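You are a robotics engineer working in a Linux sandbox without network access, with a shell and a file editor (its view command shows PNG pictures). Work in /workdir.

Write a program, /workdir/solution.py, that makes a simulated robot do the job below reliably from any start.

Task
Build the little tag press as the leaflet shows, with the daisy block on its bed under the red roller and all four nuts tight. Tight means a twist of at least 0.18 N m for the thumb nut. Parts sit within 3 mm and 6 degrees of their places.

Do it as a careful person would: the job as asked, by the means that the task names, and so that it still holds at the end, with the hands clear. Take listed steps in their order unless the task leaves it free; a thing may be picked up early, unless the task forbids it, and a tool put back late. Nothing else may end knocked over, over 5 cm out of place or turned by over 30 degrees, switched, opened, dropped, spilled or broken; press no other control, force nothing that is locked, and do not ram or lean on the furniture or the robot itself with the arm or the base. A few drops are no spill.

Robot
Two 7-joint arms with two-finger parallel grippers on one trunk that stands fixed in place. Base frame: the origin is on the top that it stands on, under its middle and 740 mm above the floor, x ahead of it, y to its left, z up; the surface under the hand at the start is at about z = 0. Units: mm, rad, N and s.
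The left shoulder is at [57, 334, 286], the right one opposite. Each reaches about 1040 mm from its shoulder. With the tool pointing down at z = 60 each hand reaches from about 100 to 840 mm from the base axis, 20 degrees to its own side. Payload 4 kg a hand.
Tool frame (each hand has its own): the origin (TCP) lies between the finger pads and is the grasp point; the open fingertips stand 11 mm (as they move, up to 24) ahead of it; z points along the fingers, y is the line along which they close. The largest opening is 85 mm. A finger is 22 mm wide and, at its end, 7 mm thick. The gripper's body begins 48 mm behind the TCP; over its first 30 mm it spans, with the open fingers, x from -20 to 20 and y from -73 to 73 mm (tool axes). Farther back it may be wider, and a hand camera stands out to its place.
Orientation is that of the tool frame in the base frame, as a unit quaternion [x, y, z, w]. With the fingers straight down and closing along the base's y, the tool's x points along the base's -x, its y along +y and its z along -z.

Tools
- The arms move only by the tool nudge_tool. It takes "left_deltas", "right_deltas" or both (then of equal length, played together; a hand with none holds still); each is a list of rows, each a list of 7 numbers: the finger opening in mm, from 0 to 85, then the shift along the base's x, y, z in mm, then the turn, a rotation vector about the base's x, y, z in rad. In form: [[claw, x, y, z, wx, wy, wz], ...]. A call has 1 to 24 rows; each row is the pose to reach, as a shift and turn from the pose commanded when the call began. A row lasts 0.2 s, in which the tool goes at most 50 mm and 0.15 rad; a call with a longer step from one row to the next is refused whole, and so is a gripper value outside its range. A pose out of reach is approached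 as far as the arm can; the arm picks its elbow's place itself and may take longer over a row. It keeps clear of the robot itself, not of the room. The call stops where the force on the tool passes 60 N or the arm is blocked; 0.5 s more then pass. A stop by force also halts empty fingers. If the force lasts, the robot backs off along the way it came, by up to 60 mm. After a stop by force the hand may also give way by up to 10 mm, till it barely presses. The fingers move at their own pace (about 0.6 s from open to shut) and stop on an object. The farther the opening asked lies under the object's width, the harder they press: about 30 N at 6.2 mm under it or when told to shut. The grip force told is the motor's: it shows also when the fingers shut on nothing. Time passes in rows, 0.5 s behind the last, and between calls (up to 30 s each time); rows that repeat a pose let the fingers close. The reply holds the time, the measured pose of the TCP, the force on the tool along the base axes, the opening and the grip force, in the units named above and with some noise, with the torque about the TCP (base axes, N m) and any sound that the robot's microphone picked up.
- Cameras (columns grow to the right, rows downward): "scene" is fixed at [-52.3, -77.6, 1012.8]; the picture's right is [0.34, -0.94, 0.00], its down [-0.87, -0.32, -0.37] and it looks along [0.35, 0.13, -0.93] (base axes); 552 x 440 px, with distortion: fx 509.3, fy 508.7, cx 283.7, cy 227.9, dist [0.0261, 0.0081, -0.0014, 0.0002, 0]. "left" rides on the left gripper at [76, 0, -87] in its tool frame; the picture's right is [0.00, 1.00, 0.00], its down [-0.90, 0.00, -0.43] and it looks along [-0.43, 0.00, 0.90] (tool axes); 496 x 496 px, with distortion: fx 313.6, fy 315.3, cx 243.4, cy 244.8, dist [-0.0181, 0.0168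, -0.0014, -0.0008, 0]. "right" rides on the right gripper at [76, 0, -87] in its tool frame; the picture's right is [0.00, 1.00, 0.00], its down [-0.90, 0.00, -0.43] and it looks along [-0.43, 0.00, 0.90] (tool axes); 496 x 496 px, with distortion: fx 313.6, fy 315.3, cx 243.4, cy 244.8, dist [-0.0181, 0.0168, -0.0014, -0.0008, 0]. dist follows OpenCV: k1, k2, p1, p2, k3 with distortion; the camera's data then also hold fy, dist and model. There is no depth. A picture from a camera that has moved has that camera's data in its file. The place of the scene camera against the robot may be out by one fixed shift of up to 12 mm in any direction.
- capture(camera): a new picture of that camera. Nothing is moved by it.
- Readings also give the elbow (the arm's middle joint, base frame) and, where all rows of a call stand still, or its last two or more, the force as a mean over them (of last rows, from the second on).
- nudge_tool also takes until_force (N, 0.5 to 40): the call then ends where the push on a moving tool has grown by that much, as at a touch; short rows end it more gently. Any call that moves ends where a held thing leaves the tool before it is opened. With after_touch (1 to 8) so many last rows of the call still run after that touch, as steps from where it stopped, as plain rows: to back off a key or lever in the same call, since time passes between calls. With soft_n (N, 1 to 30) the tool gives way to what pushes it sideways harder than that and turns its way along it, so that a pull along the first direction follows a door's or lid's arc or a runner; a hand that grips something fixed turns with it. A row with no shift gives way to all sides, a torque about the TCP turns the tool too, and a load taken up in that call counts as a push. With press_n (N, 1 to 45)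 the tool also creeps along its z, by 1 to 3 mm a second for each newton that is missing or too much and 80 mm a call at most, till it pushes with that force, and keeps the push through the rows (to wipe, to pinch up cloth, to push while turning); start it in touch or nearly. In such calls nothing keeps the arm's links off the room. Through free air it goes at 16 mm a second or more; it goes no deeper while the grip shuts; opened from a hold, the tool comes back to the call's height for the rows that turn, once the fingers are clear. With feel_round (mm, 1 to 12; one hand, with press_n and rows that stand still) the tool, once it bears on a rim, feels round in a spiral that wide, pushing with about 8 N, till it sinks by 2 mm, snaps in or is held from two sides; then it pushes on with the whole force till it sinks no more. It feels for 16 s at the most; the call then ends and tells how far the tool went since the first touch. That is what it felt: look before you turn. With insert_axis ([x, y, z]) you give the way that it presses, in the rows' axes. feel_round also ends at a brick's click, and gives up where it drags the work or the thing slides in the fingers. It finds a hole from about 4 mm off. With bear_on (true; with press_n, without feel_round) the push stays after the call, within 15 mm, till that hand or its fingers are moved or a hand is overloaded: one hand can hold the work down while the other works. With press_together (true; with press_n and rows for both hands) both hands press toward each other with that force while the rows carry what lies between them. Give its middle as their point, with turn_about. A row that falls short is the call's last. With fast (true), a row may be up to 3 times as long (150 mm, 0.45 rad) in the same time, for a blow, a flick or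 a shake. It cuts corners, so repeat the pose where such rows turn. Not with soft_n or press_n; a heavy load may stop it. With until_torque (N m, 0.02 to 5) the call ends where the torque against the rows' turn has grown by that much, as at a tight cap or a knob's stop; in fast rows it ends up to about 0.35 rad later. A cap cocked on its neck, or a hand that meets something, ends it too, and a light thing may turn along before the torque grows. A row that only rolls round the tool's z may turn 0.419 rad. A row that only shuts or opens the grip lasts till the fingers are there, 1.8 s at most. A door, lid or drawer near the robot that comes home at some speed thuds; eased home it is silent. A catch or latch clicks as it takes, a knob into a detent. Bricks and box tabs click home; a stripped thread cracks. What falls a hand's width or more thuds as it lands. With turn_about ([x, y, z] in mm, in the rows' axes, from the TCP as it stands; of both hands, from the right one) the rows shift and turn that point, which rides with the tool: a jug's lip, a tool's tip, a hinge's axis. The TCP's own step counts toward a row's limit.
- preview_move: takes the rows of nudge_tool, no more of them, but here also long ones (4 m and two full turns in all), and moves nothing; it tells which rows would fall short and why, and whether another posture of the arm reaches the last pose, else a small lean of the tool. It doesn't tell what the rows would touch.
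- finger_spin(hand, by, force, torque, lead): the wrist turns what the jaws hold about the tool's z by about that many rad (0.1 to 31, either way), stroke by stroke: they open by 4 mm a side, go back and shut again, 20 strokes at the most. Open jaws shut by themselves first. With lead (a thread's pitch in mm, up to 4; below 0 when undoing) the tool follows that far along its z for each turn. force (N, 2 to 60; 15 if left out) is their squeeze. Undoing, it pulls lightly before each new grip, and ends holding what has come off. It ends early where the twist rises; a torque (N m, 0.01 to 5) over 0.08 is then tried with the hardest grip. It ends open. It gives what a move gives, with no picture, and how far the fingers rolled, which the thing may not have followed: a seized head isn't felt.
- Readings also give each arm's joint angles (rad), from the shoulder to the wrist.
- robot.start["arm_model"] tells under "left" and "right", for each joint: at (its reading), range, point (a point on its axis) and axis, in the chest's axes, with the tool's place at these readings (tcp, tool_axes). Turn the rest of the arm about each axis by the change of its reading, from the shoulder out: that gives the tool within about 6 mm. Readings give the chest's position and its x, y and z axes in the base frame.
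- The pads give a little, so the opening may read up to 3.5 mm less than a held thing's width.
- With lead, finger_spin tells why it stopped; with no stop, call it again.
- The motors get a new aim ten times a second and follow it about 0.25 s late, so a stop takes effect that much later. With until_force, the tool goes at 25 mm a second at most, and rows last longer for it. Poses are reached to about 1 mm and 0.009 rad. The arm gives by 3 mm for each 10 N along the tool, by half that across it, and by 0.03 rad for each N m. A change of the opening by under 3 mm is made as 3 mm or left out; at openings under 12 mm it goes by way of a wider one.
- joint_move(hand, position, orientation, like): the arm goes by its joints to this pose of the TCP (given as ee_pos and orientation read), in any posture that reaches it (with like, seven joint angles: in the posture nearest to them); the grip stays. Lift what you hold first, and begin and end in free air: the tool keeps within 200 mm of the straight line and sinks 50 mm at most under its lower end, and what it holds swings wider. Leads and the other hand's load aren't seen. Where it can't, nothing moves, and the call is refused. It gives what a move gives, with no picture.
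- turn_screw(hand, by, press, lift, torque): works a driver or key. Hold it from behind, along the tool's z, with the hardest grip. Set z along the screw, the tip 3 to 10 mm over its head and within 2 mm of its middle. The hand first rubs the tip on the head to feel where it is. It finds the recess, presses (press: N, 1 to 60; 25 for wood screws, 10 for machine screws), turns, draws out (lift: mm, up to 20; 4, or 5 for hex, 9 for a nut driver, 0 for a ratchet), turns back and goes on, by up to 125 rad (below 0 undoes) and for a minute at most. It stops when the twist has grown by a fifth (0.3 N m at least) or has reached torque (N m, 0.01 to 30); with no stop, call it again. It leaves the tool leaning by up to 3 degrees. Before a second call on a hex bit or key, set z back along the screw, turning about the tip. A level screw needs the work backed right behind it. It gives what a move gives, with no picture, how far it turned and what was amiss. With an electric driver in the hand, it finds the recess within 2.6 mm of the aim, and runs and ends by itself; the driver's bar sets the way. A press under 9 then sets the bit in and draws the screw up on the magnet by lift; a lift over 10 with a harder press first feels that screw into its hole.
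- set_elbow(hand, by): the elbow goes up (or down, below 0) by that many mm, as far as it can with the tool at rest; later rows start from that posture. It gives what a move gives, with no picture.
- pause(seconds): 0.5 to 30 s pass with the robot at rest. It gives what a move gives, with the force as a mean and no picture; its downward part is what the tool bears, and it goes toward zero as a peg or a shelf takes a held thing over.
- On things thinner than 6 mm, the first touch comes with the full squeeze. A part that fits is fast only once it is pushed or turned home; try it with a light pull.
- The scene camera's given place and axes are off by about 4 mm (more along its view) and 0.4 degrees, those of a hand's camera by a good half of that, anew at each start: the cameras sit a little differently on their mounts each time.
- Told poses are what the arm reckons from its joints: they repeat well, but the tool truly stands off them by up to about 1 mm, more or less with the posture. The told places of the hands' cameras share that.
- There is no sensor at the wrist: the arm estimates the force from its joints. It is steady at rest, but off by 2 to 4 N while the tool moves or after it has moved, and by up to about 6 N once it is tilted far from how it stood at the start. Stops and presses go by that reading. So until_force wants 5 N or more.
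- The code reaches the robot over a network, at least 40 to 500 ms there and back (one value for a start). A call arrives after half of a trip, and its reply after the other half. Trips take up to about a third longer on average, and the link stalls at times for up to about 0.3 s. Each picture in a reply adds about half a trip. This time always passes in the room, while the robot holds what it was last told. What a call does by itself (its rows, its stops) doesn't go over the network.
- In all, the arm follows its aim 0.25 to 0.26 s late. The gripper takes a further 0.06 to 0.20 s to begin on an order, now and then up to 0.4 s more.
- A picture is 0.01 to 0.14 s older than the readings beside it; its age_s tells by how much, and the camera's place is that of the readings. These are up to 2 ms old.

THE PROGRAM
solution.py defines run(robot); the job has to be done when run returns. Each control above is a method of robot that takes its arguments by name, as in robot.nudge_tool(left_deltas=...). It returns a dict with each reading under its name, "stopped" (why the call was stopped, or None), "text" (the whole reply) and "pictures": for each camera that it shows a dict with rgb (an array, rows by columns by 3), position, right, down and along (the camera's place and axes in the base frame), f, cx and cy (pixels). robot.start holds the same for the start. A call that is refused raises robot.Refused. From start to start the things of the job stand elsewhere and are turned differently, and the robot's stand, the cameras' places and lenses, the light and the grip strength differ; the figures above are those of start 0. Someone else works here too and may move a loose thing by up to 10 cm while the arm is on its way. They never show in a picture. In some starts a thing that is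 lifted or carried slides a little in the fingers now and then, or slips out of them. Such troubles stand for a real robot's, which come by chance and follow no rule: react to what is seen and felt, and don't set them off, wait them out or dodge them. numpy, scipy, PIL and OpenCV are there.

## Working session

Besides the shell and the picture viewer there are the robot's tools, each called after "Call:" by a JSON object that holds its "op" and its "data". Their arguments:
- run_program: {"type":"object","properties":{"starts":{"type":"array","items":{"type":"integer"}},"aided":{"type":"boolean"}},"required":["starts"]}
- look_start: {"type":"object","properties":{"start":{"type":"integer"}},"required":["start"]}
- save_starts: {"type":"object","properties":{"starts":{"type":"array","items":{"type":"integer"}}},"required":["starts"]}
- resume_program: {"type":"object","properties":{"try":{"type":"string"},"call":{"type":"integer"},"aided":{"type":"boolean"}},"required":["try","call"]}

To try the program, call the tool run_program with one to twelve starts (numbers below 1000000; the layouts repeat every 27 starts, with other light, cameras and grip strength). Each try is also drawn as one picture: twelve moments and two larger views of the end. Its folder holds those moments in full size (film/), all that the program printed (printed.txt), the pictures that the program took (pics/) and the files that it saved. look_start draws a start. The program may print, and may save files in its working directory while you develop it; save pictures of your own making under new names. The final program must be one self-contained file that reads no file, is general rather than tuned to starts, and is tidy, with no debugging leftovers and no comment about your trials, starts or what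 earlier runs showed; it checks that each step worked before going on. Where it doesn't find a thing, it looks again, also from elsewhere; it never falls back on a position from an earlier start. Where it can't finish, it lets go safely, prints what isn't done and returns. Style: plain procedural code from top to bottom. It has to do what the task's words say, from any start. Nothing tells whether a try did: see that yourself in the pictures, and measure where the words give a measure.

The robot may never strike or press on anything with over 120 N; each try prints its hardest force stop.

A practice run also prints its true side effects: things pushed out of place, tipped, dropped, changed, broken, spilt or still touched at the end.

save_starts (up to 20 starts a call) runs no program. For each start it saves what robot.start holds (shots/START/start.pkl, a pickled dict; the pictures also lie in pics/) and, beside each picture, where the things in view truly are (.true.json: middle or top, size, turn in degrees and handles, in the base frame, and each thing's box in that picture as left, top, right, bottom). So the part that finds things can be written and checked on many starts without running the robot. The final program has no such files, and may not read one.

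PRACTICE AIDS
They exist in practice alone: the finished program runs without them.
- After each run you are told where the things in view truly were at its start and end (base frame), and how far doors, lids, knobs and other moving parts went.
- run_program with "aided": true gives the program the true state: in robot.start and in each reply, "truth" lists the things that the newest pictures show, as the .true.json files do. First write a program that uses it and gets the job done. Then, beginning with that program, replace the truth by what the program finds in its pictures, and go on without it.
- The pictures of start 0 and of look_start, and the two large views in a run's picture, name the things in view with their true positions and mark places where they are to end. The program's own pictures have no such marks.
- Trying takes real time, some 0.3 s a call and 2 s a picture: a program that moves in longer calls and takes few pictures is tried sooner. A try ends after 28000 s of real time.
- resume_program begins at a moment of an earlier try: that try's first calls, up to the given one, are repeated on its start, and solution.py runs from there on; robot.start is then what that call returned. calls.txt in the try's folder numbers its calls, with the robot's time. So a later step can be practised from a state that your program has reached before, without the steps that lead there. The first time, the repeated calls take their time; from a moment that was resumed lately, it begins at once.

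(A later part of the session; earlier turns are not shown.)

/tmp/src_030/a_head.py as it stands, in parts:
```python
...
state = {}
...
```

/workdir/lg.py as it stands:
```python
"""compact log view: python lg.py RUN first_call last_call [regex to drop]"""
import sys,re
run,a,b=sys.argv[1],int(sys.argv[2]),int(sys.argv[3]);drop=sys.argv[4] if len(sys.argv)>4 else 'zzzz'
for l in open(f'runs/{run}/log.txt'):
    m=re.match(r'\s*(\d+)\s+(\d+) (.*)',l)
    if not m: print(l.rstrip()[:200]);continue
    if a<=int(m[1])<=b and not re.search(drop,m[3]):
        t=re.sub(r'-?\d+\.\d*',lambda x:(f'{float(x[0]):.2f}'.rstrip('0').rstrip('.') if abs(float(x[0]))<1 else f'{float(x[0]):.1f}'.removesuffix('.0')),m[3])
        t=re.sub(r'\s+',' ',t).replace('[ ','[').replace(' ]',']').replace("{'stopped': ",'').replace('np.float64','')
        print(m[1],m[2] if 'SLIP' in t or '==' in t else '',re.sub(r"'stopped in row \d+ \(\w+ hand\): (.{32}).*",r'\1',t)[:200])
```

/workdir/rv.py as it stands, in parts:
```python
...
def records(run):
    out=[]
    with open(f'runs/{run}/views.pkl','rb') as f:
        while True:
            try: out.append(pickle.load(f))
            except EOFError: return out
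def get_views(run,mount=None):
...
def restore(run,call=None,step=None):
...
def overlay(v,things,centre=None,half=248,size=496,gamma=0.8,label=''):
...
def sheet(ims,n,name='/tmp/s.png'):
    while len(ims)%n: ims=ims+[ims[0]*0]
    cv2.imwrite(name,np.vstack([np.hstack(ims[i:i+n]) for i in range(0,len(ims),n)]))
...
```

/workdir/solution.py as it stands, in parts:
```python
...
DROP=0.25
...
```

```bash
cd /workdir && python lg.py 030_start120 405 570 'way |TRUTH|press \[|load|elbow|gauge|gripped' | cut -c1-170; echo; python lg.py 030_start122 395 535 'TRUTH|load|elbow|gauge|gripped|way ' | cut -c1-200
```

```text
413  hover [0.93 0.25 36 -0.2 -0.32 -0.23]
415  hover [-0.68 -0.02 28.1 0.55 0.13 0.22]
418  move ends the force on the tool changed by
419  down [0.58 0.16 8.4 -0.07 -0.39 0.11] [0.4 1.8 4.2]
422  hover [-0.7 -0.18 35 0.04 0.17 0.52]
424  hover [-0.32 -0.03 29 0.06 0.21 0]
427  move ends the force on the tool changed by
428  down [0.58 0.23 8.6 0 0.17 -0.1] [0.6 2.3 2.6]
431  hover [0.12 0.53 36 0.06 0.2 0.05]
433  hover [-0.21 -0.5 28.2 0.02 -0.33 -0.08]
436  move ends the force on the tool changed by
437  down [0.62 0.28 8.8 -0.03 -0.3 -0.15] [-1.5 0.8 5.5]
440  hover [-0.2 -0.65 35 -0.33 0.18 0.51]
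442  hover [-0.06 -0.23 28.6 0.15 0.23 0.02]
445  move ends the force on the tool changed by
446  down [-0.64 0.38 8.6 0.07 0.11 -0.06] [0.2 -0.1 3.2]
448  put away
452  set down [0.55 -0.18 0.38 -0.03 0.04 0.16]
455 921 == plan pressure left 0 [410 -200 0 -0 -0 -90] [0 0 34 180 0 0] False
457  confirm pressure [0.43 -0.02 -0 -0 0 0.5] 0.98 0.81
458  at grip [-0.07 0.12 -0.46 0.16 0 -0.01] [-0.5 -0.5 3.6]
466  hover [0.78 0.12 35.8 -0.11 -0 -0.54]
468  hover [0.12 0.06 28.3 0.23 -0.12 0.16]
471  move ends the force on the tool changed by
472  down [0.08 0.03 9.4 0.17 0.01 -0.65] [0.3 -0.5 2.8]
475  hover [-0.08 0.54 35.4 -0.05 0.03 0.38]
477  hover [-0.04 -0.63 28.8 0.01 0.05 -0.08]
480  move ends the force on the tool changed by
481  down [0.37 0.42 8.9 -0.05 0.02 -0.19] [0.4 -0.2 2.2]
484  hover [0.2 0.52 35.3 0.03 0 0.05]
486  hover [-0.5 -0.36 28.3 0.1 0.03 0.12]
488  move ends the force on the tool changed by
489  down [0.89 -0.19 15.6 0.23 -0.01 0.06] [-0.1 -2.1 1.8]
492  hover [-0.52 0.58 35 0.13 -0.03 0.07]
494  hover [-0.14 -0.24 29.3 0.19 0 0.18]
497  move ends the force on the tool changed by
498  down [-1.1 0.04 8.8 -0.2 0.12 -0.65] [-0.7 -0.3 3.7]
500  put away
504  set down [0.23 0.41 0.18 -0.05 -0.25 -0.07]
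507 1005 == plan pressure left 0.59 [410 -200 0 -0 -0 -90] [0 0 34 0 180 0] False
512  confirm pressure [-1 0.06 -0 0 -0 -0.1] 0.87 0.8
513  at grip [-0.6 -0.14 -0.15 0 0.16 -0.06] [0.3 -0.7 2.6]
524  hover [-0.51 -0.32 35.3 -0.17 -0.17 -0.46]
526  hover [0.02 -0.31 28.4 -0.23 0.27 0.14]
529  down [-0.08 0.33 5.4 -0.3 -0.3 0.14] [0 0.8 4.8]
534  in seat pressure [0.52 -0.14 -0.48 -0.81 0.18 0.41] 0.78
534  ######## step 10 pressure cpu 167
534 1050 == plan pressure right 2.3 [482 -461.6 -0 0 -0 -9.9] [0 0 34 180 0 0] False
539  confirm pressure [-1.3 0.16 -0 -0 0 -0.55] 0.92 0.76
540  at grip [0.27 -0.26 0.14 -0 0 0.33] [1.3 -0.1 0.7]
549  hover [0.01 -0.66 35.1 0.08 -0.06 0.41]
551  hover [-0.26 0.09 29 0.14 -0.05 -0.01]
554  move ends the force on the tool changed by
555  down [-0.47 -0.38 11.3 -0.37 -0.02 -0.16] [0.1 0.9 0.7]
558  hover [0.47 -0.16 36.2 -0.56 0.05 -0.01]
560  hover [-0.13 0.09 28.3 -0.08 -0.03 0.12]
563  down [0.01 0.25 4.5 0 0.06 0.03] [-0.5 -0.2 3.4]
568  in seat pressure [-0.56 -0.31 -0.67 -0.08 -0.11 0.3] 0.74
568  ######## step 11 bar cpu 169
568 1104 == plan bar right 45.9 [572.9 -358.4 -0 -0 -0 11.6] [0 -5.4 19.8 -116.4 116.4 20.5] [270 120 0 0 0 60]

395  confirm pressure [0.12 -2.4 -0 0 0 -1.1] 0.92 0.79
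396  at grip [0.34 0.43 0.24 0.07 0.14 0.26] [-0.8 -0.9 0.4]
401  TEST DROP [80.2 -33 106.1 0.3 -0.15 3.7]
402 718 SLIPPED [274.6 -51.4 106] None}
409  hunt pressure 2 [(0.24, [-53, -20, 31, -54, 78, 54]), (0.24, [-57, 2, 27, -24, -114, 114])]
409  clumps [[278.6, -59.3, 36]]
418  press [0.25 1.2 -0.57 0 0 -0.15] 0.59
418  identify pressure 68 [(6, 0.52, [223, 36, 28, 91, 69, -25]), (1, (0.26), [172, -0, 99, -4, 1, 17]), (-12, 0.46, [224, 36, 29, 3, 135, -84])]
420  by the joints [1.7, 0.34, -0.96, 1.9, 0.55, 1.3, 0.79]
430  identify pressure 38 [(0, (0), [38, -10, 19, 127, -128, -0]), (0, (0), [38, -10, 0, 0, 0, 89]), (-15, 0.42, [-50, 5, 134, 46, -137, 73])]
441  hunt pressure 5 [(0.21, [-53, -20, 31, -54, 78, 54]), (0.21, [-57, 2, 27, -24, -114, 114])]
441  clumps [[278.6, -63.3, 28]]
462  hunt pressure 15 [(0.18, [-85, -6, 15, -53, 78, 53]), (0.16, [-78, 12, 15, 84, 58, -84])]
470  by the joints [1.6, 0.67, -0.45, 1.3, 0.15, 1.6, -0.45]
473  by the joints [1.5, 0.41, -0.58, 1.1, 0.22, 1.7, -0.49]
477  identify pressure 70 [(3, (0.51), [-81, 6, 107, 49, 59, -142]), (-2, 0.48, [-89, 1, 109, 16, 66, 37]), (-3, 0.46, [-79, -17, 90, -33, 36, -172])]
494  hunt pressure 18 [(0.18, [-53, -20, 31, -54, 78, 54]), (0.17, [-57, 2, 27, -24, -114, 114])]
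494  clumps [[279.8, -64.6, 24]]
517  hunt pressure 28 [(0.18, [-85, -6, 15, -53, 78, 53]), (0.16, [-78, 12, 15, 84, 58, -84])]
529  hunt pressure 31 [(0.18, [-85, -6, 15, -53, 78, 53]), (0.17, [-53, -20, 31, -54, 78, 54])]
529  clumps [[279.8, -64.6, 24]]
531  end
```

```bash
cd /workdir && export OMP_NUM_THREADS=1 OPENBLAS_NUM_THREADS=1 && cat > /tmp/a.py <<'E'
from rv import *
run='030_start122';V=get_views(run);print([c for c in V if 400<c<432])
restore(run,418)
ims=[overlay(V[c],[('base',state['press'])],(284,-64,28),half=90,size=400) for c in V if 400<c<419]
sheet(ims,3)
E
PYTHONPATH=. python /tmp/a.py; cat src/d_find.py
```

```text
# ---------------------------------------------------------------- finding things in pictures

# Ranges of warmth, pinkness and brightness, as log ratios to the table's colour.
COLOURS = {
    "table": ((-0.08, 0.08), (-0.07, 0.07), (-0.7, 0.5)), "base": ((0.06, 0.3), (-0.08, 0.08), (-2, -0.25)),
    "frame": ((0.25, 0.88), (0.28, 1), (-1.3, 0.5)), "rubber": ((0.8, 1.6), (0.3, 0.9), (-1.5, 0.3)),
    "bearing": ((0.2, 0.58), (-0.16, 0.02), (-0.75, 0.6)), "pressure": ((0.13, 0.42), (-0.1, 0.1), (-2.5, -0.4)),
    "bar": ((0.09, 0.36), (-0.09, 0.07), (-0.45, 0.9)), "steel": ((0.09, 0.42), (-0.06, 0.17), (-0.7, 0.9)),
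    "bed": ((0.16, 0.42), (-0.08, 0.05), (-0.05, 0.8)), "daisy": ((0.42, 1), (-0.27, -0.02), (-0.9, 0.4)),
    "nut": ((0.45, 2.2), (-1.2, -0.21), (-1.4, 0.8)),
}

# The least warmth that the bright parts keep where a picture is overexposed.
PALE_IN_GLARE = {"bed": 0.03, "bar": 0.03, "steel": 0.03, "bearing": 0.08, "daisy": 0.15, "nut": 0.15}


def tones(view):
    """The picture as warmth, pinkness and brightness against the table, the bluest large thing in it."""
    if "tones" not in view:
        logs = np.log(view["image"] + 4)
        grid = np.mgrid[4:logs.shape[1]:8, 4:logs.shape[0]:8].reshape(2, -1).T
        ground = on_level(view, grid, 0)
        near = (np.abs(ground[:, 0] - 435) < 430) & (np.abs(ground[:, 1]) < 600)
        shown = silhouette(view, view["blockers"])[grid[:, 1], grid[:, 0]] == 0
        colours = logs[grid[:, 1], grid[:, 0]][shown & near if (shown & near).sum() > 200 else shown]
        colours = colours[colours.mean(1) > np.percentile(colours.mean(1), 15)]
        order = np.argsort(colours[:, 2] - colours[:, 0])
        logs -= np.median(colours[order[int(0.75 * len(order)):int(0.97 * len(order))]], 0)
        view["tones"] = logs @ np.array([[1, 1, 1 / 3], [0, -2, 1 / 3], [-1, 1, 1 / 3]], np.float32)
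    return view["tones"]


def colour_map(view, kind, others=()):
    """1 where the picture has this kind's colour, -1 where it has not, 0 where the fingers or these others show."""
    mask = cv2.inRange(tones(view), *np.transpose(COLOURS[kind]))
    if view.get("any colour"):
        mask = cv2.erode(~cv2.inRange(tones(view), *np.transpose(COLOURS["table"])), None)
    elif kind in ("base", "pressure"):
        mask |= cv2.inRange(tones(view), (-0.2, -0.15, -5), (0.45, 0.15, -0.9))
    elif kind in PALE_IN_GLARE:
        mask[(view["image"][..., 0] > 240) & (tones(view)[..., 0] > PALE_IN_GLARE[kind])] = 255
    result = cv2.medianBlur(mask, 3) / np.float32(127.5) - 1
    result[silhouette(view, [*view["blockers"], *others]) > 0] = 0
    return result


def window(view, colours, kind, frame, size=72):
    """A small view round a thing, and the colour map as that view sees it."""
    middle = apply(frame, MODELS[kind]["middle"])
    scale = 0.3 * size * np.linalg.norm(middle - view["camera"][:3, 3]) / (view["focal"][0] * MODELS[kind]["radius"])
    offset = size / 2 - scale * project(view, middle)
    small = cv2.warpAffine(colours, np.c_[scale * np.eye(2), offset], (size, size))
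    return {**view, "focal": view["focal"] * scale, "centre": view["centre"] * scale + offset, "rgb": small}, small


def stencil(view, kind, frame):
    """Weights that are positive on a thing's coloured body and negative on a rim round it."""
    solids = MODELS[kind]["solids"]
    inside = silhouette(view, [({"solids": solids[:1] if kind == "rubber" else solids}, frame)])
    rim = cv2.dilate(inside, np.ones((7, 7), np.uint8)) - inside
    return np.float32(0.6 * inside / max(inside.sum(), 1) - 0.4 * rim / max(rim.sum(), 1))


def colour_match(view, colours, kind, frame):
    small_view, small = window(view, colours, kind, frame)
    return float((stencil(small_view, kind, frame) * small).sum())


def slide_onto_colour(view, colours, kind, frame):
    """Shifts a thing level to where its silhouette best covers its colour. Returns the match and the pose."""
    small_view, small = window(view, colours, kind, frame)
    scores = cv2.matchTemplate(np.pad(small, 14), stencil(small_view, kind, frame), cv2.TM_CCORR)
    _, best, _, corner = cv2.minMaxLoc(scores)
    middle = apply(frame, MODELS[kind]["middle"])
    moved = on_level(small_view, project(small_view, middle) + corner - 14, middle[2])[0]
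    return best, pose(moved - middle) @ frame


def settle(view, kind, frame, others=(), slack=4.0, lean=1e-4):
    """Fits a resting thing to the picture. Returns its pose and the share of its edges that were found."""
    middle = pose(apply(frame, MODELS[kind]["middle"]))
    spin = 1e-4 if kind == "nut" and abs(frame[2, 2]) > 0.9 else slack / 40
    spread = (slack, slack, 0.02 + 30 * lean, lean, lean, spin)
    scale = view["focal"][0] / distance(middle, view["camera"])
    reach = np.clip(slack * scale, 2.5, 8)
    motion, share, count = fit([view], [(MODELS[kind], frame)], spread, middle, others,
                               (reach, 0.7 * reach, max(0.5 * reach, 2), 2, 2, 1.5))
    return motion @ frame, share * min(1, count / 40)


def patches(colours):
    """The area and centre of each coloured patch, also of those that hang on another by a thin neck."""
    found = []
    for neck in (1, 5, 11):
        mask = cv2.morphologyEx(np.uint8(colours > 0), cv2.MORPH_OPEN, np.ones((neck, neck), np.uint8))
        _, _, boxes, centres = cv2.connectedComponentsWithStats(mask)
        for area, centre in zip(boxes[1:, 4], centres[1:]):
            if area > 25 and all(np.linalg.norm(centre - other) > 0.4 * area ** 0.5 for _, other in found):
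                found.append((area, centre))
    return found


def sightings(view, kind, rests, others=(), wanted=lambda place: True):
    """Things of this kind that the picture may show, in these resting poses, as (merit, pose), the best first."""
    colours, shape = colour_map(view, kind, others), MODELS[kind]
    found = []
    for area, centre in patches(colours):
        for rest in rests:
            height = apply(rest, shape["middle"])[2]
            place = on_level(view, centre, height)[0]
            scale = view["focal"][0] / np.linalg.norm(place - view["camera"][:3, 3])
            if not (0.12 < area / (scale * shape["radius"]) ** 2 < 9 and wanted(place)):
                continue
            standing = abs(rest[2, 2]) > 0.9
            yaws = [0] if kind == "nut" and standing else np.arange(0, PI if standing else 2 * PI, PI / 12)
            centred = pose(-apply(rest, shape["middle"])) @ rest
            tried = [slide_onto_colour(view, colours, kind, pose(place, yaw * UP) @ centred) for yaw in yaws]
            for match, frame in sorted(tried, key=lambda entry: -entry[0])[:2]:
                if match > 0.3:
                    frame = slide_onto_colour(view, colours, kind, frame)[1]
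                    frame, share = settle(view, kind, frame, others)
                    found.append((share * colour_match(view, colours, kind, frame), frame))
    return sorted(found, key=lambda entry: -entry[0])


def well_shown(view, kind, frame, others=()):
    """Whether most of a thing would be in this picture."""
    points = apply(frame, MODELS[kind]["edges"][::7, :3])
    shown = in_picture(view, project(view, points)) & ((points - view["camera"][:3, 3]) @ view["camera"][:3, 2] > 30)
    if shown.mean() <= 0.7:
        return False
    return (shown & ~hidden(points, view["camera"][:3, 3], [*view["blockers"], *others])).mean() > 0.7


def best_sightings(views, kind, rests, others=(), wanted=lambda place: True):
    """The sightings of a kind in several pictures, each judged in all pictures that should show it."""
    found = sorted((entry for view in views for entry in sightings(view, kind, rests, others, wanted)),
                   key=lambda entry: -entry[0])
    colours = [colour_map(view, kind, others) for view in views]
    judged = []
    for merit, frame in found:
        if merit < 0.35 * found[0][0] or any(distance(frame, other) < 15 for _, other in judged):
            continue
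        merits = [merit]
        for view, colour in zip(views, colours):
            if well_shown(view, kind, frame, others):
                fitted, share = settle(view, kind, frame, others)
                merits.append(max(share * colour_match(view, colour, kind, fitted), 0))
        judged.append(((max(merits) + sum(merits[1:]) / (len(merits) - 0.5)) / 2, frame))
    return sorted(judged, key=lambda entry: -entry[0])


def colour_volume(views, kind, corner, size, others):
    """Rates the voxels of a box from -1 to 1 by how well the pictures agree that this kind's colour is there."""
    points = corner + VOXEL * np.moveaxis(np.indices(size), 0, -1).reshape(size[0], -1, 3)
    twins = [thing for thing in others if thing[0] is MODELS[kind]]
    votes = []
    for view in views:
        pixels = project(view, points)
        ahead = (points - view["camera"][:3, 3]) @ view["camera"][:3, 2] > 50
        votes.append(sample(colour_map(view, kind, twins), pixels).clip(-1, 1) * (in_picture(view, pixels) & ahead))
    likely = np.max(votes, 0) > 0.3
    for view, vote in zip(views, votes):
        vote[likely] *= ~hidden(points[likely], view["camera"][:3, 3], others)
    return np.where(likely, np.mean(votes + np.minimum(votes, 0), 0).clip(-1, 1), -1).reshape(size)


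def coloured_body(kind):
    """Some points of a part that have its colour, about the part's middle."""
    cloud = MODELS[kind]["cloud"] - MODELS[kind]["middle"]
    cloud = cloud[np.abs(cloud[:, 0]) < 38] if kind in ("steel", "rubber") else cloud
    return cloud[np.random.default_rng(0).permutation(len(cloud))[:120]]


def poses_in_volume(volume, corner, kind, middle):
    """Poses of any tilt near a middle that put a part where the volume is rated best, by a random climb."""
    random, body, shape = np.random.default_rng(0), 0.92 * coloured_body(kind), MODELS[kind]
    turns = Rotation.random(3000, random).as_matrix()
    middles = middle + random.normal(0, shape["radius"] / 6, (3000, 3))
    ratings = np.full(len(turns), -np.inf)
    for stride in np.geomspace(0.3, 0.03, 40):
        new_turns = Rotation.from_rotvec(random.normal(0, stride, middles.shape)).as_matrix() @ turns
        new_middles = middles + random.normal(0, 16 * stride, middles.shape)
        cells = (new_turns @ body.T + (new_middles - corner)[:, :, None]) / VOXEL
        new_ratings = map_coordinates(volume, cells.swapaxes(0, 1), order=1, cval=-1).mean(1)
        better = new_ratings > ratings
        turns[better], middles[better], ratings[better] = new_turns[better], new_middles[better], new_ratings[better]
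        kept = np.argsort(-ratings)[:max(300, int(0.8 * len(ratings)))]
        turns, middles, ratings = turns[kept], middles[kept], ratings[kept]
    spreads = (turns * (shape["half"] / shape["radius"]) ** 2) @ turns.swapaxes(1, 2)
    features = np.c_[spreads.reshape(-1, 9) / 0.06, middles / 5]
    chosen = []
    for k in np.flatnonzero(ratings > max(0.05, ratings[0] - 0.25)):
        if len(chosen) < 16 and all(np.linalg.norm(features[k] - features[other]) > 1 for other in chosen):
            chosen.append(k)
    return [pose(middles[k], Rotation.from_matrix(turns[k]).as_rotvec()) @ pose(-shape["middle"]) for k in chosen]


def coloured_places(views, kind, near, reach, others):
    """The colour volume round a place, its corner, and the middles of its clumps, the best first."""
    corner = np.array([near[0] - reach, near[1] - reach, 0])
    volume = colour_volume(views, kind, corner, (2 * reach // VOXEL, 2 * reach // VOXEL, 200 // VOXEL), others)
    sigma = MODELS[kind]["radius"] / (2.5 * VOXEL)
    density = gaussian_filter(np.maximum(volume - 0.3, 0), sigma, mode="constant")
    peaks = np.argwhere((density == maximum_filter(density, 7)) & (density > max(0.01, 0.25 * density.max())))
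    return volume, corner, list(corner + VOXEL * peaks[np.argsort(-density[tuple(peaks.T)])])


def evidence(views, kind, frame, others):
    """How far the edges found outweigh those missed, and the share found times the share of right colour."""
    weight = found = count = coloured = 0
    points, spread = apply(frame, coloured_body(kind) + MODELS[kind]["middle"]), (1, 1, 1, 0.004, 0.004, 0.01)
    for view in views:
        motion, share, samples = fit([view], [(MODELS[kind], frame)], spread, None, others, (2.5, 2, 1.5))
        pixels = project(view, apply(motion, points))
        shown = in_picture(view, pixels) & ~hidden(points, view["camera"][:3, 3], [*others, *view["blockers"]])
        coloured += (sample(colour_map(view, kind), pixels[None])[0][shown] > 0).sum()
        weight, found, count = weight + shown.sum(), found + share * samples, count + samples
    return found - 0.5 * count, found / max(count, 60) * min(1, 0.3 + coloured / max(weight, 1))


def fit_freely(views, kind, frame, others):
    middle = pose(apply(frame, MODELS[kind]["middle"]))
    for reaches in ((8, 6, 5, 4, 3, 3), (4, 3, 2.5, 2, 2, 2)):
        frame = fit(views, [(MODELS[kind], frame)], (4, 4, 4, 0.15, 0.15, 0.15), middle, others, reaches)[0] @ frame
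    return frame


def seen_through(views, points):
    """For each point: 1 if some picture shows the table behind it, -1 if they show only other things, else 0."""
    bare, covered = np.zeros(points.shape[:-1], bool), np.zeros(points.shape[:-1], bool)
    for view in views:
        pixels = project(view, points)
        ahead = (points - view["camera"][:3, 3]) @ view["camera"][:3, 2] > 50
        colour = sample(colour_map(view, "table"), pixels) * (in_picture(view, pixels) & ahead)
        bare |= colour > 0.5
        covered |= colour < -0.5
    return np.where(bare, 1, -covered.astype(int))


def cell_of(points):
    """The indices into the ground map of these places."""
    cells = np.round((np.asarray(points)[..., :2] - GROUND[0, 0, :2]) / CELL).astype(int)
    return tuple(np.moveaxis(np.clip(cells, 0, np.array(GROUND.shape[:2]) - 1), -1, 0))


def fit_leaflet(views, rough):
    """The share of the leaflet's edges that the pictures show near a rough pose, and its pose there."""
    near = sorted(views, key=lambda view: len(visible_edges(view, MODELS["leaflet"], rough)))[-3:]
    offsets = itertools.product((0, 10, 20), (-14, 0, 14), (-0.04, 0, 0.04), near)
    fitted = [settle(view, "leaflet", rough @ flat(x, y, yaw), slack=8)[0] for x, y, yaw, view in offsets]
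    return max(((np.mean([settle(view, "leaflet", frame, slack=2)[1] for view in near]), frame) for frame in fitted),
               key=lambda entry: entry[0])


def find_leaflet(views, base):
    """The pose of the leaflet's foot edge, x pointing away from the base, with nothing tall between the two."""
    ranges = np.arange(0, 2 * PI, 0.05), np.arange(90, 450, 8), np.arange(-450, 451, 12)
    yaws, ahead, aside = (axis.ravel() for axis in np.meshgrid(*ranges))
    forward = np.c_[np.cos(yaws), np.sin(yaws)]
    sideways = forward[:, ::-1] * (-1, 1)
    feet = base[:2, 3] + ahead[:, None] * forward + aside[:, None] * sideways
    scores = np.zeros(len(feet))
    for height in (0, 80, 160):
        clear = seen_through(views, GROUND + height * UP)
        probes = [(14, y, -1) for y in range(-195, 196, 39)] + [(-14, y, 1) for y in range(-195, 196, 39)]
        probes += [(x, a * y, sign) for x in (14, 35) for a in BOTH for y, sign in ((196, -1), (226, 1))]
        probes += [(x, y, 1) for x in (-80, -160) for y in range(-195, 196, 78) if height]
        for x, y, sign in probes:
            seen = clear[cell_of(feet + (x + height * LEAFLET_LEAN) * forward + y * sideways)]
            scores += sign * (np.minimum(seen, 0) if x < -50 else seen)
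    candidates = []
    for _ in range(3):
        best = scores.argmax()
        share, frame = fit_leaflet(views, flat(*feet[best], yaws[best]))
        candidates.append((scores[best] + 40 * share, frame))
        scores[(np.linalg.norm(feet - feet[best], axis=1) < 100) & (np.abs(wrap(yaws - yaws[best])) < 0.4)] = -np.inf
    note("leaflet", [(round(rating), vec(frame)[[0, 1, 5]].round().tolist()) for rating, frame in candidates])  #DEV
    return max(candidates, key=lambda entry: entry[0])[1]


SURE = 0.31
CELL, VOXEL = 5, 4
GROUND = np.dstack([*np.mgrid[-250:1100:CELL, -800:800:CELL], np.zeros((1350 // CELL, 1600 // CELL))])
LEAFLET_LEAN = 150 / 263

Traceback (most recent call last):
  File "/tmp/a.py", line 1, in <module>
    from rv import *
  File "/workdir/rv.py", line 2, in <module>
    import pickle,sys,glob,json,numpy as np,cv2
ModuleNotFoundError: No module named 'cv2'
```

View /tmp/s.png

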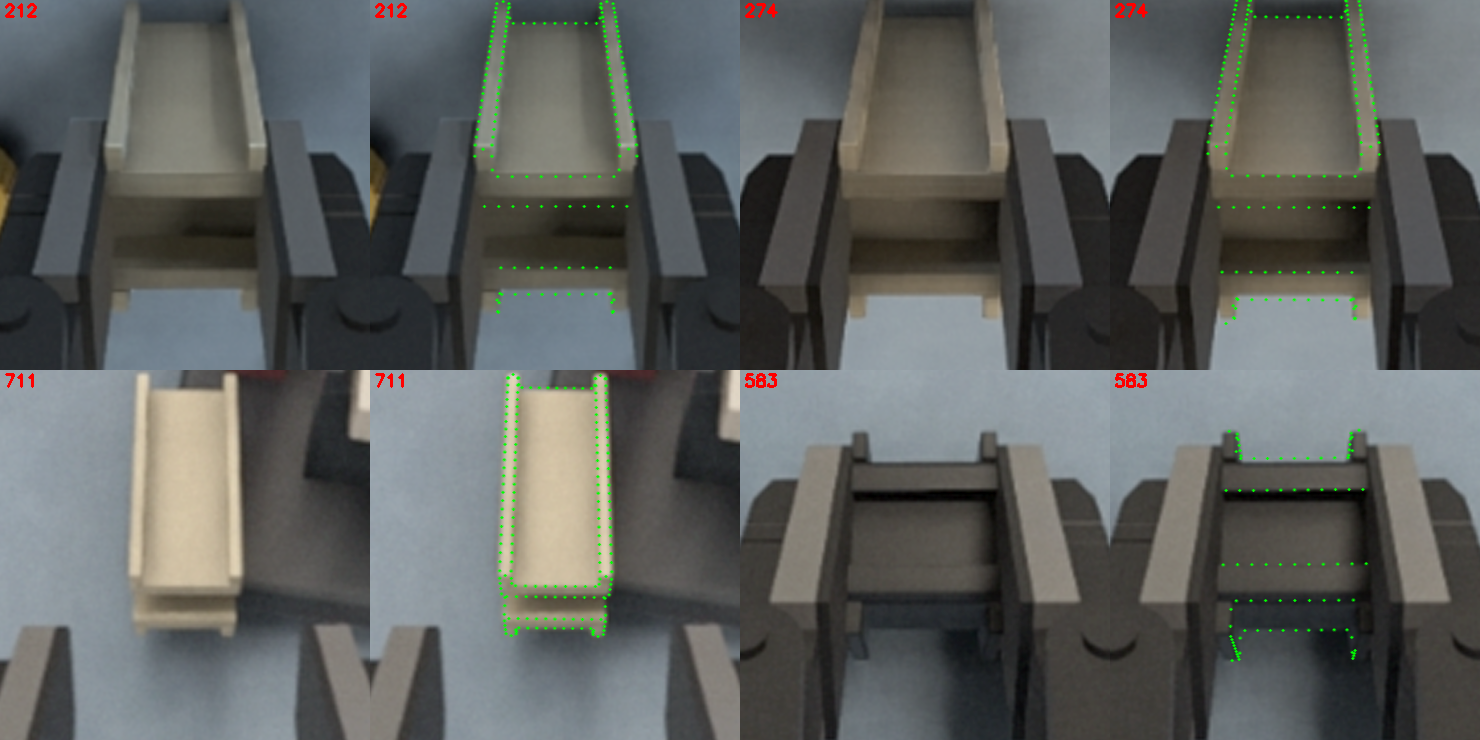

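View /tmp/s.png

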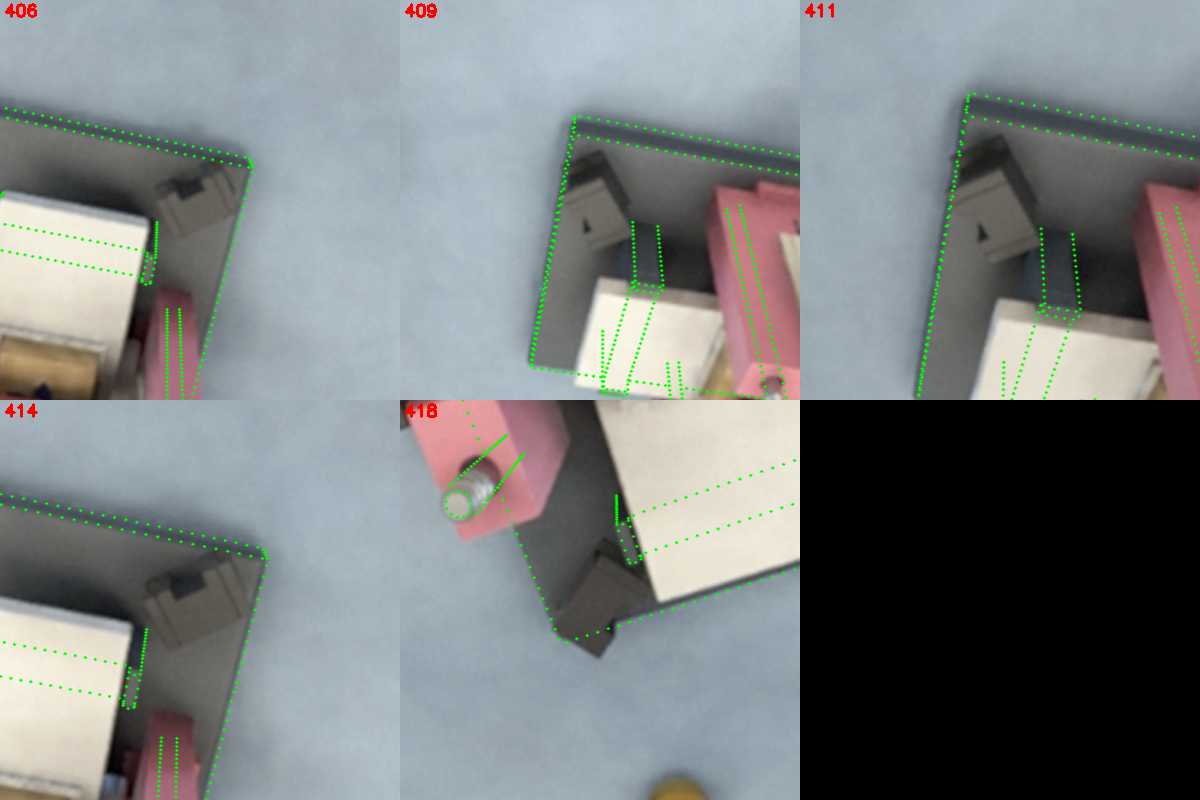

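```bash
cd /workdir && cat > /tmp/b.py <<'E'
import glob,re,numpy as np
tot=0;runs=0;with_slip=0
for f in sorted(glob.glob('runs/0[123]*_*/log.txt')):
    if int(f[5:8])<15 or f[5:8] in('027','028','029'): continue
    L=open(f).read().splitlines();src=None;test=False;press=None;n=0;tg=0;relay=''
    for l in L:
        if 'TEST DROP' in l: test=True
        if '== plan' in l:
            test=False;w=l.split();kind=w[4];src=np.array(re.findall(r'-?[\d.]+',l.split('[')[1])[:3],float);relay='' if l.rstrip().endswith('False') else 'relay';hov=False
        if ' gripped ' in l: tg=float(l.split()[1])
        if ' hover ' in l: hov=True
        if 'SLIPPED' in l and not test and src is not None:
            p=np.array(re.findall(r'-?[\d.]+',l.split('SLIPPED')[1])[:3],float);n+=1
            print(f[5:-8].replace('_start','/'),kind[:3],'d%.0f z%.0f t%.0f'%(np.linalg.norm((p-src)[:2]),p[2],float(l.split()[1])-tg),'HOVER'*hov,end=' | ')
    runs+=1;tot+=n;with_slip+=n>0
print();print(runs,with_slip,tot)
E
python /tmp/b.py
```

```text
015/1 bed d2 z30 t2  | 015/12 fra d40 z72 t6  | 015/12 bed d209 z80 t13  | 015/15 fra d59 z94 t4  | 015/20 fra d3 z34 t2  | 015/20 fra d2 z35 t2  | 015/20 bea d53 z120 t3  | 015/23 dai d275 z134 t5  | 015/23 nut d114 z78 t4  | 015/23 nut d0 z30 t1  | 015/3 bea d2 z30 t2  | 015/9 bea d100 z84 t4  | 016/23 bed d21 z74 t3  | 016/6 fra d32 z116 t5  | 017/7 bea d97 z58 t5  | 017/7 nut d134 z47 t4  | 020/0 bea d0 z30 t2  | 020/15 fra d1 z31 t2  | 020/18 bea d0 z30 t2  | 020/18 nut d71 z35 t5  | 020/18 nut d85 z69 t4  | 020/21 fra d163 z50 t15  | 020/3 fra d12 z107 t4  | 020/3 fra d128 z87 t6  | 020/3 bar d3 z30 t1  | 020/3 bed d3 z155 t7  | 022/0 fra d81 z91 t3  | 022/0 bar d1 z31 t1  | 022/0 nut d66 z47 t3  | 022/0 nut d2 z41 t2  | 022/1 nut d3 z30 t2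  | 022/15 fra d243 z133 t5  | 022/18 fra d3 z100 t4  | 022/20 bea d3 z30 t2  | 022/20 bea d66 z58 t4  | 022/3 nut d59 z90 t3  | 022/3 nut d72 z73 t8  | 022/6 fra d2 z30 t3  | 022/9 bar d137 z57 t4  | 022/9 bar d214 z48 t4  | 022/9 nut d160 z47 t6  | 025/54 fra d17 z57 t4  | 025/54 nut d174 z47 t7  | 025/54 nut d98 z46 t4  | 025/55 bed d97 z53 t8  | 025/56 fra d445 z76 t7  | 025/63 nut d162 z46 t4  | 025/70 bea d1 z29 t2  | 025/70 bea d1 z30 t2  | 025/72 fra d1 z30 t2  | 025/74 bea d33 z59 t4  | 025/74 nut d213 z47 t5  | 026/86 fra d79 z157 t5  | 026/86 fra d0 z42 t3  | 026/86 nut d94 z84 t8  | 026/86 nut d0 z43 t3  | 026/86 nut d35 z63 t5  | 026/89 fra d267 z19 t12  | 026/89 pre d0 z396 t17  | 026/92 bea d248 z77 t6  | 026/96 bar d2 z38 t3  | 026/99 pre d262 z47 t5  | 026/99 bar d1 z30 t1  | 030/109 bed d48 z75 t4  | 030/109 dai d99 z70 t3  | 030/109 bea d123 z147 t3  | 030/109 bea d114 z41 t6  | 030/109 nut d2 z30 t1  | 030/109 nut d291 z59 t8  | 030/109 nut d2 z31 t1  | 030/116 fra d8 z73 t3  | 030/116 fra d2 z45 t2  | 030/120 bed d82 z53 t5  | 030/131 nut d146 z111 t4  | 030/131 nut d2 z81 t4  | 
93 39 75
```

```bash
cd /workdir && export OMP_NUM_THREADS=1 OPENBLAS_NUM_THREADS=1; python lg.py 030_start121 100 200 'TRUTH|load|elbow|gauge|way |hover' | cut -c1-200; cat > /tmp/a.py <<'E'
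from rv import *
run='030_start121';V=get_views(run);print([c for c in V if 162<c<200])
restore(run,181)
R=[r for r in records(run) if r['tag']=='identify' and r['call']>170]
ims=[overlay(V[r['call']],r['things'],(317,34,75),half=110,size=400) for r in R]
sheet(ims,3)
E
python /tmp/a.py;  python lg.py 030_start125 110 420 'TRUTH|load|elbow|gauge|way |hover|clumps' | cut -c1-180
```

```text
102  move ends the force on the tool changed by
102  down [0.7 -0.27 0.7 0.06 0.17 -0.18] [2.2 0.5 -1]
107  press [0.48 -0.02 -0.1 0 -0 0.03] 0.68
107  in seat steel [1 0.01 0.37 -0 0.03 -0.1] 0.67
107  ######## step 4 bed cpu 34
107 283 == plan bed left 0.08 [331.2 -97.6 -0 0 -0 7.3] [66 0 20.8 180 0 0] False
109  confirm bed [-0.67 0.52 -0.02 0 -0 -0.03] 0.9 0.72
110  at grip [-0.57 0.54 0.12 -0.09 -0.35 0.1] [1.2 0.7 2.3]
111  bad grip 0
118  hunt bed 2 [(0.6, [262, -88, 0, 0, 0, 3]), (0.15, [328, -97, 80, -92, 51, 92])]
126  identify bed 38 [(358, 0.79, [260, -90, 0, 0, 0, -173]), (352, 0.79, [260, -90, 0, 0, 0, -173]), (351, 0.79, [260, -90, 0, 0, 0, -173])]
126 320 == plan bed left 0.28 [260.2 -90.4 0 0 0 -172.9] [66 0 20.8 180 0 0] False
130  confirm bed [0.88 1.6 -0.01 0 -0 -0.09] 0.91 0.67
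131  at grip [0.1 0.2 -0.49 0.01 -0.11 -0.28] [1.5 -0.5 2.3]
132  gripped 56.4 31.8
138  press [-1.5 -1.2 -0.06 -0 -0 0.01] 0.81
140  press [0.42 0.82 -0.05 -0 -0 0.03] 0.68
142  press [0.03 0.32 -0.04 -0 -0 -0.01] 0.77
145  down [-0.53 -0.79 6.5 0.06 0.34 0.55] [0.4 0 4.8]
150  press [-0.63 -1 -0.13 -0 -0 0.32] 0.66
150  in seat bed [-0.58 0.14 -0.28 0.01 -0.06 -0.34] 0.94
150  ######## step 5 daisy cpu 44
152  press [0.57 0.76 -0.1 -0 0 -0.3] 0.71
152  bed [0.5 -0.11 51.5 -0.01 0.07 -0.11] 0.99
152 369 == plan daisy left 0.71 [416.8 -243.9 -0 -0 0 26.6] [0 0 26.4 127.3 -127.3 0] False
154  confirm daisy [-0.38 -0.48 -0.01 -0 0 0.82] 0.91 0.64
155  at grip [0.37 0.48 -0.08 -0 0 0.17] [2.4 0.7 2]
156  gripped 50 32.2
162  TEST DROP [-17.9 -11.3 157.3 -0.02 -0.26 -172.3]
163   SOUND thud
163 392 SLIPPED [306.6 37.2 157.7] None, 'heard': 'thud'}
170  hunt daisy 2 [(0.37, [345, 248, 79, -178, 26, 0]), (0.35, [344, 246, 62, -0, -0, 165])]
178  press [0.6 0.95 -0.54 -0 -0 0.1] 0.52
178  identify daisy 68 [(64, (0.42), [295, 57, 72, -127, 127, -5]), (60, (0.41), [295, 57, 72, 126, 126, -1]), (44, (0.63), [317, 35, 74, -118, 114, 13])]
180  press [0.36 0.42 -0.09 0 -0 0.05] 0.74
180  bed [0.51 0.05 51.6 0 -0.08 -0.21] 0.95
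181  end
[167, 170, 172, 175, 178, 180]
113  TEST DROP [92.3 124.5 160.7 -12.7 14.2 56.3]
114   SOUND thud
114 283 SLIPPED [291 121.4 161.1] None, 'heard': 'thud'}
121  hunt steel 2 []
132  identify steel 64 [(-126, 0.29, [503, 138, 79, 54, 33, -106]), (-132, 0.28, [503, 138, 78, 54, 33, -106]), (-137, 0.2, [525, 61, 114, -32, 17, 119])]
144  identify steel 64 [(-126, 0.28, [504, 122, 79, -54, 36, 103]), (-127, 0.29, [506, 116, 89, 97, 22, -125]), (-128, 0.28, [504, 122, 79, -53, 36, 102])]
160  hunt steel 5 [(0.29, [139, 302, 15, 0, -0, 43]), (0.16, [9, -33, 21, 0, -0, 9])]
171  identify steel 32 [(-185, 0.2, [113, 279, 106, 15, 87, -16]), (-196, 0.18, [112, 279, 105, 20, 87, -21]), (-202, 0.17, [118, 283, 106, 55, 73, -59])]
183  identify steel 70 [(-3, 0.48, [16, -31, 40, -93, 34, 112]), (-14, (0.38), [15, -41, 41, 110, 16, -125]), (-16, 0.41, [14, -36, 40, -108, 16, 126])]
206  hunt steel 15 [(0.37, [141, 305, 15, 0, -0, 45]), (0.14, [9, -33, 21, 0, -0, 9])]
220  hunt steel 18 [(0.37, [141, 305, 15, 0, -0, 45]), (0.27, [149, 298, 31, 0, -0, 45])]
241  hunt steel 28 [(0.38, [141, 305, 15, 0, -0, 45]), (0.19, [73, 290, 21, -0, 0, 166])]
257  identify steel 66 [(68, 0.61, [140, 303, 15, 0, 0, -137]), (62, 0.6, [140, 303, 15, 0, 0, -137]), (61, 0.6, [140, 303, 15, 0, 0, -137])]
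257 735 == slide steel right [140.1 303.3 14.7 0 0 -136.8] [146.8 303.9 52.9 -176.1 23.2 17.7] [64.7 -26.8 0]
264  move ends None, 'right hand out of reach, approached as far as the arm can': "row 2 (row 2: the arm would meet the robot's body; short by 4 mm and 0 rad)"} [-0.54 -0.11 -15.5 
276  hunt steel 2 [(0.34, [140, 302, 15, 0, -0, 43]), (0.17, [246, 618, 21, 0, -0, 90])]
290  identify steel 36 [(-76, 0.39, [139, 306, 15, 0, 0, -134]), (-83, 0.38, [139, 306, 15, 0, 0, -134]), (-101, 0.35, [137, 307, 15, -1, 4, 36])]
297  identify steel 66 [(-25, 0.46, [139, 305, 15, -0, 0, 39]), (-25, 0.46, [139, 306, 15, -0, 0, 39]), (-67, 0.4, [139, 305, 16, -1, 3, 39])]
312  identify steel 66 [(65, 0.6, [140, 304, 15, 0, 0, -137]), (59, 0.59, [140, 304, 15, 0, 0, -137]), (59, 0.59, [140, 305, 15, 0, 0, -139])]
312 864 == slide steel right [140.3 304.4 14.7 0 0 -137.2] [146.9 305.1 52.9 -176.1 23.2 17.7] [64.7 -26.8 0]
315  move ends None, 'right hand out of reach, approached as far as the arm can': "row 2 (row 2: the arm would meet the robot's body; short by 3 mm and 0 rad)"} [0.43 0.03 -16.4 0.
325  hunt steel 2 [(0.32, [140, 303, 15, 0, -0, 43]), (0.18, [245, 617, 21, -0, 0, 90])]
339  identify steel 36 [(-92, 0.37, [136, 305, 14, -4, 9, 44]), (-94, 0.36, [136, 305, 14, -4, 10, 44]), (-102, 0.35, [141, 303, 18, 14, 5, -139])]
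345  identify steel 34 [(-142, 0.26, [137, 302, 117, 124, 1, -129]), (-146, 0.25, [137, 302, 117, 124, 1, -129]), (-153, 0.24, [139, 303, 117, -0, 89, 0])]
356  identify steel 66 [(69, 0.6, [140, 304, 15, 0, 0, -138]), (68, 0.6, [140, 304, 15, 0, 0, -138]), (31, 0.54, [145, 302, 10, 5, 2, -138])]
356 960 == slide steel right [140.2 303.9 14.7 0 0 -137.6] [146.9 304.6 52.9 -176.1 23.2 17.7] [64.7 -26.8 0]
363  move ends "stopped in row 3 (right hand): the arm was blocked (hand on the robot's bod", 'stops so far': 1, 'stopped in row 3 (right hand)': "the arm was blocked (hand on the 
376  hunt steel 2 [(0.19, [138, 301, 21, -0, 0, 47]), (0.11, [38, 302, 21, -0, 0, 167])]
390  identify steel 36 [(-92, 0.36, [141, 304, 19, -2, 4, 40]), (-97, 0.36, [141, 304, 19, -2, 4, 40]), (-106, 0.34, [140, 305, 15, 0, 0, -142])]
396  identify steel 34 [(-178, 0.2, [134, 302, 115, -3, 81, 3]), (-178, 0.2, [134, 302, 115, -3, 82, 3]), (-184, 0.18, [130, 306, 117, 16, 87, -16])]
407  identify steel 66 [(51, 0.58, [140, 303, 15, -0, 0, 43]), (50, 0.57, [141, 303, 16, -2, 4, 44]), (43, 0.56, [141, 303, 16, -2, 5, 43])]
412  end
```

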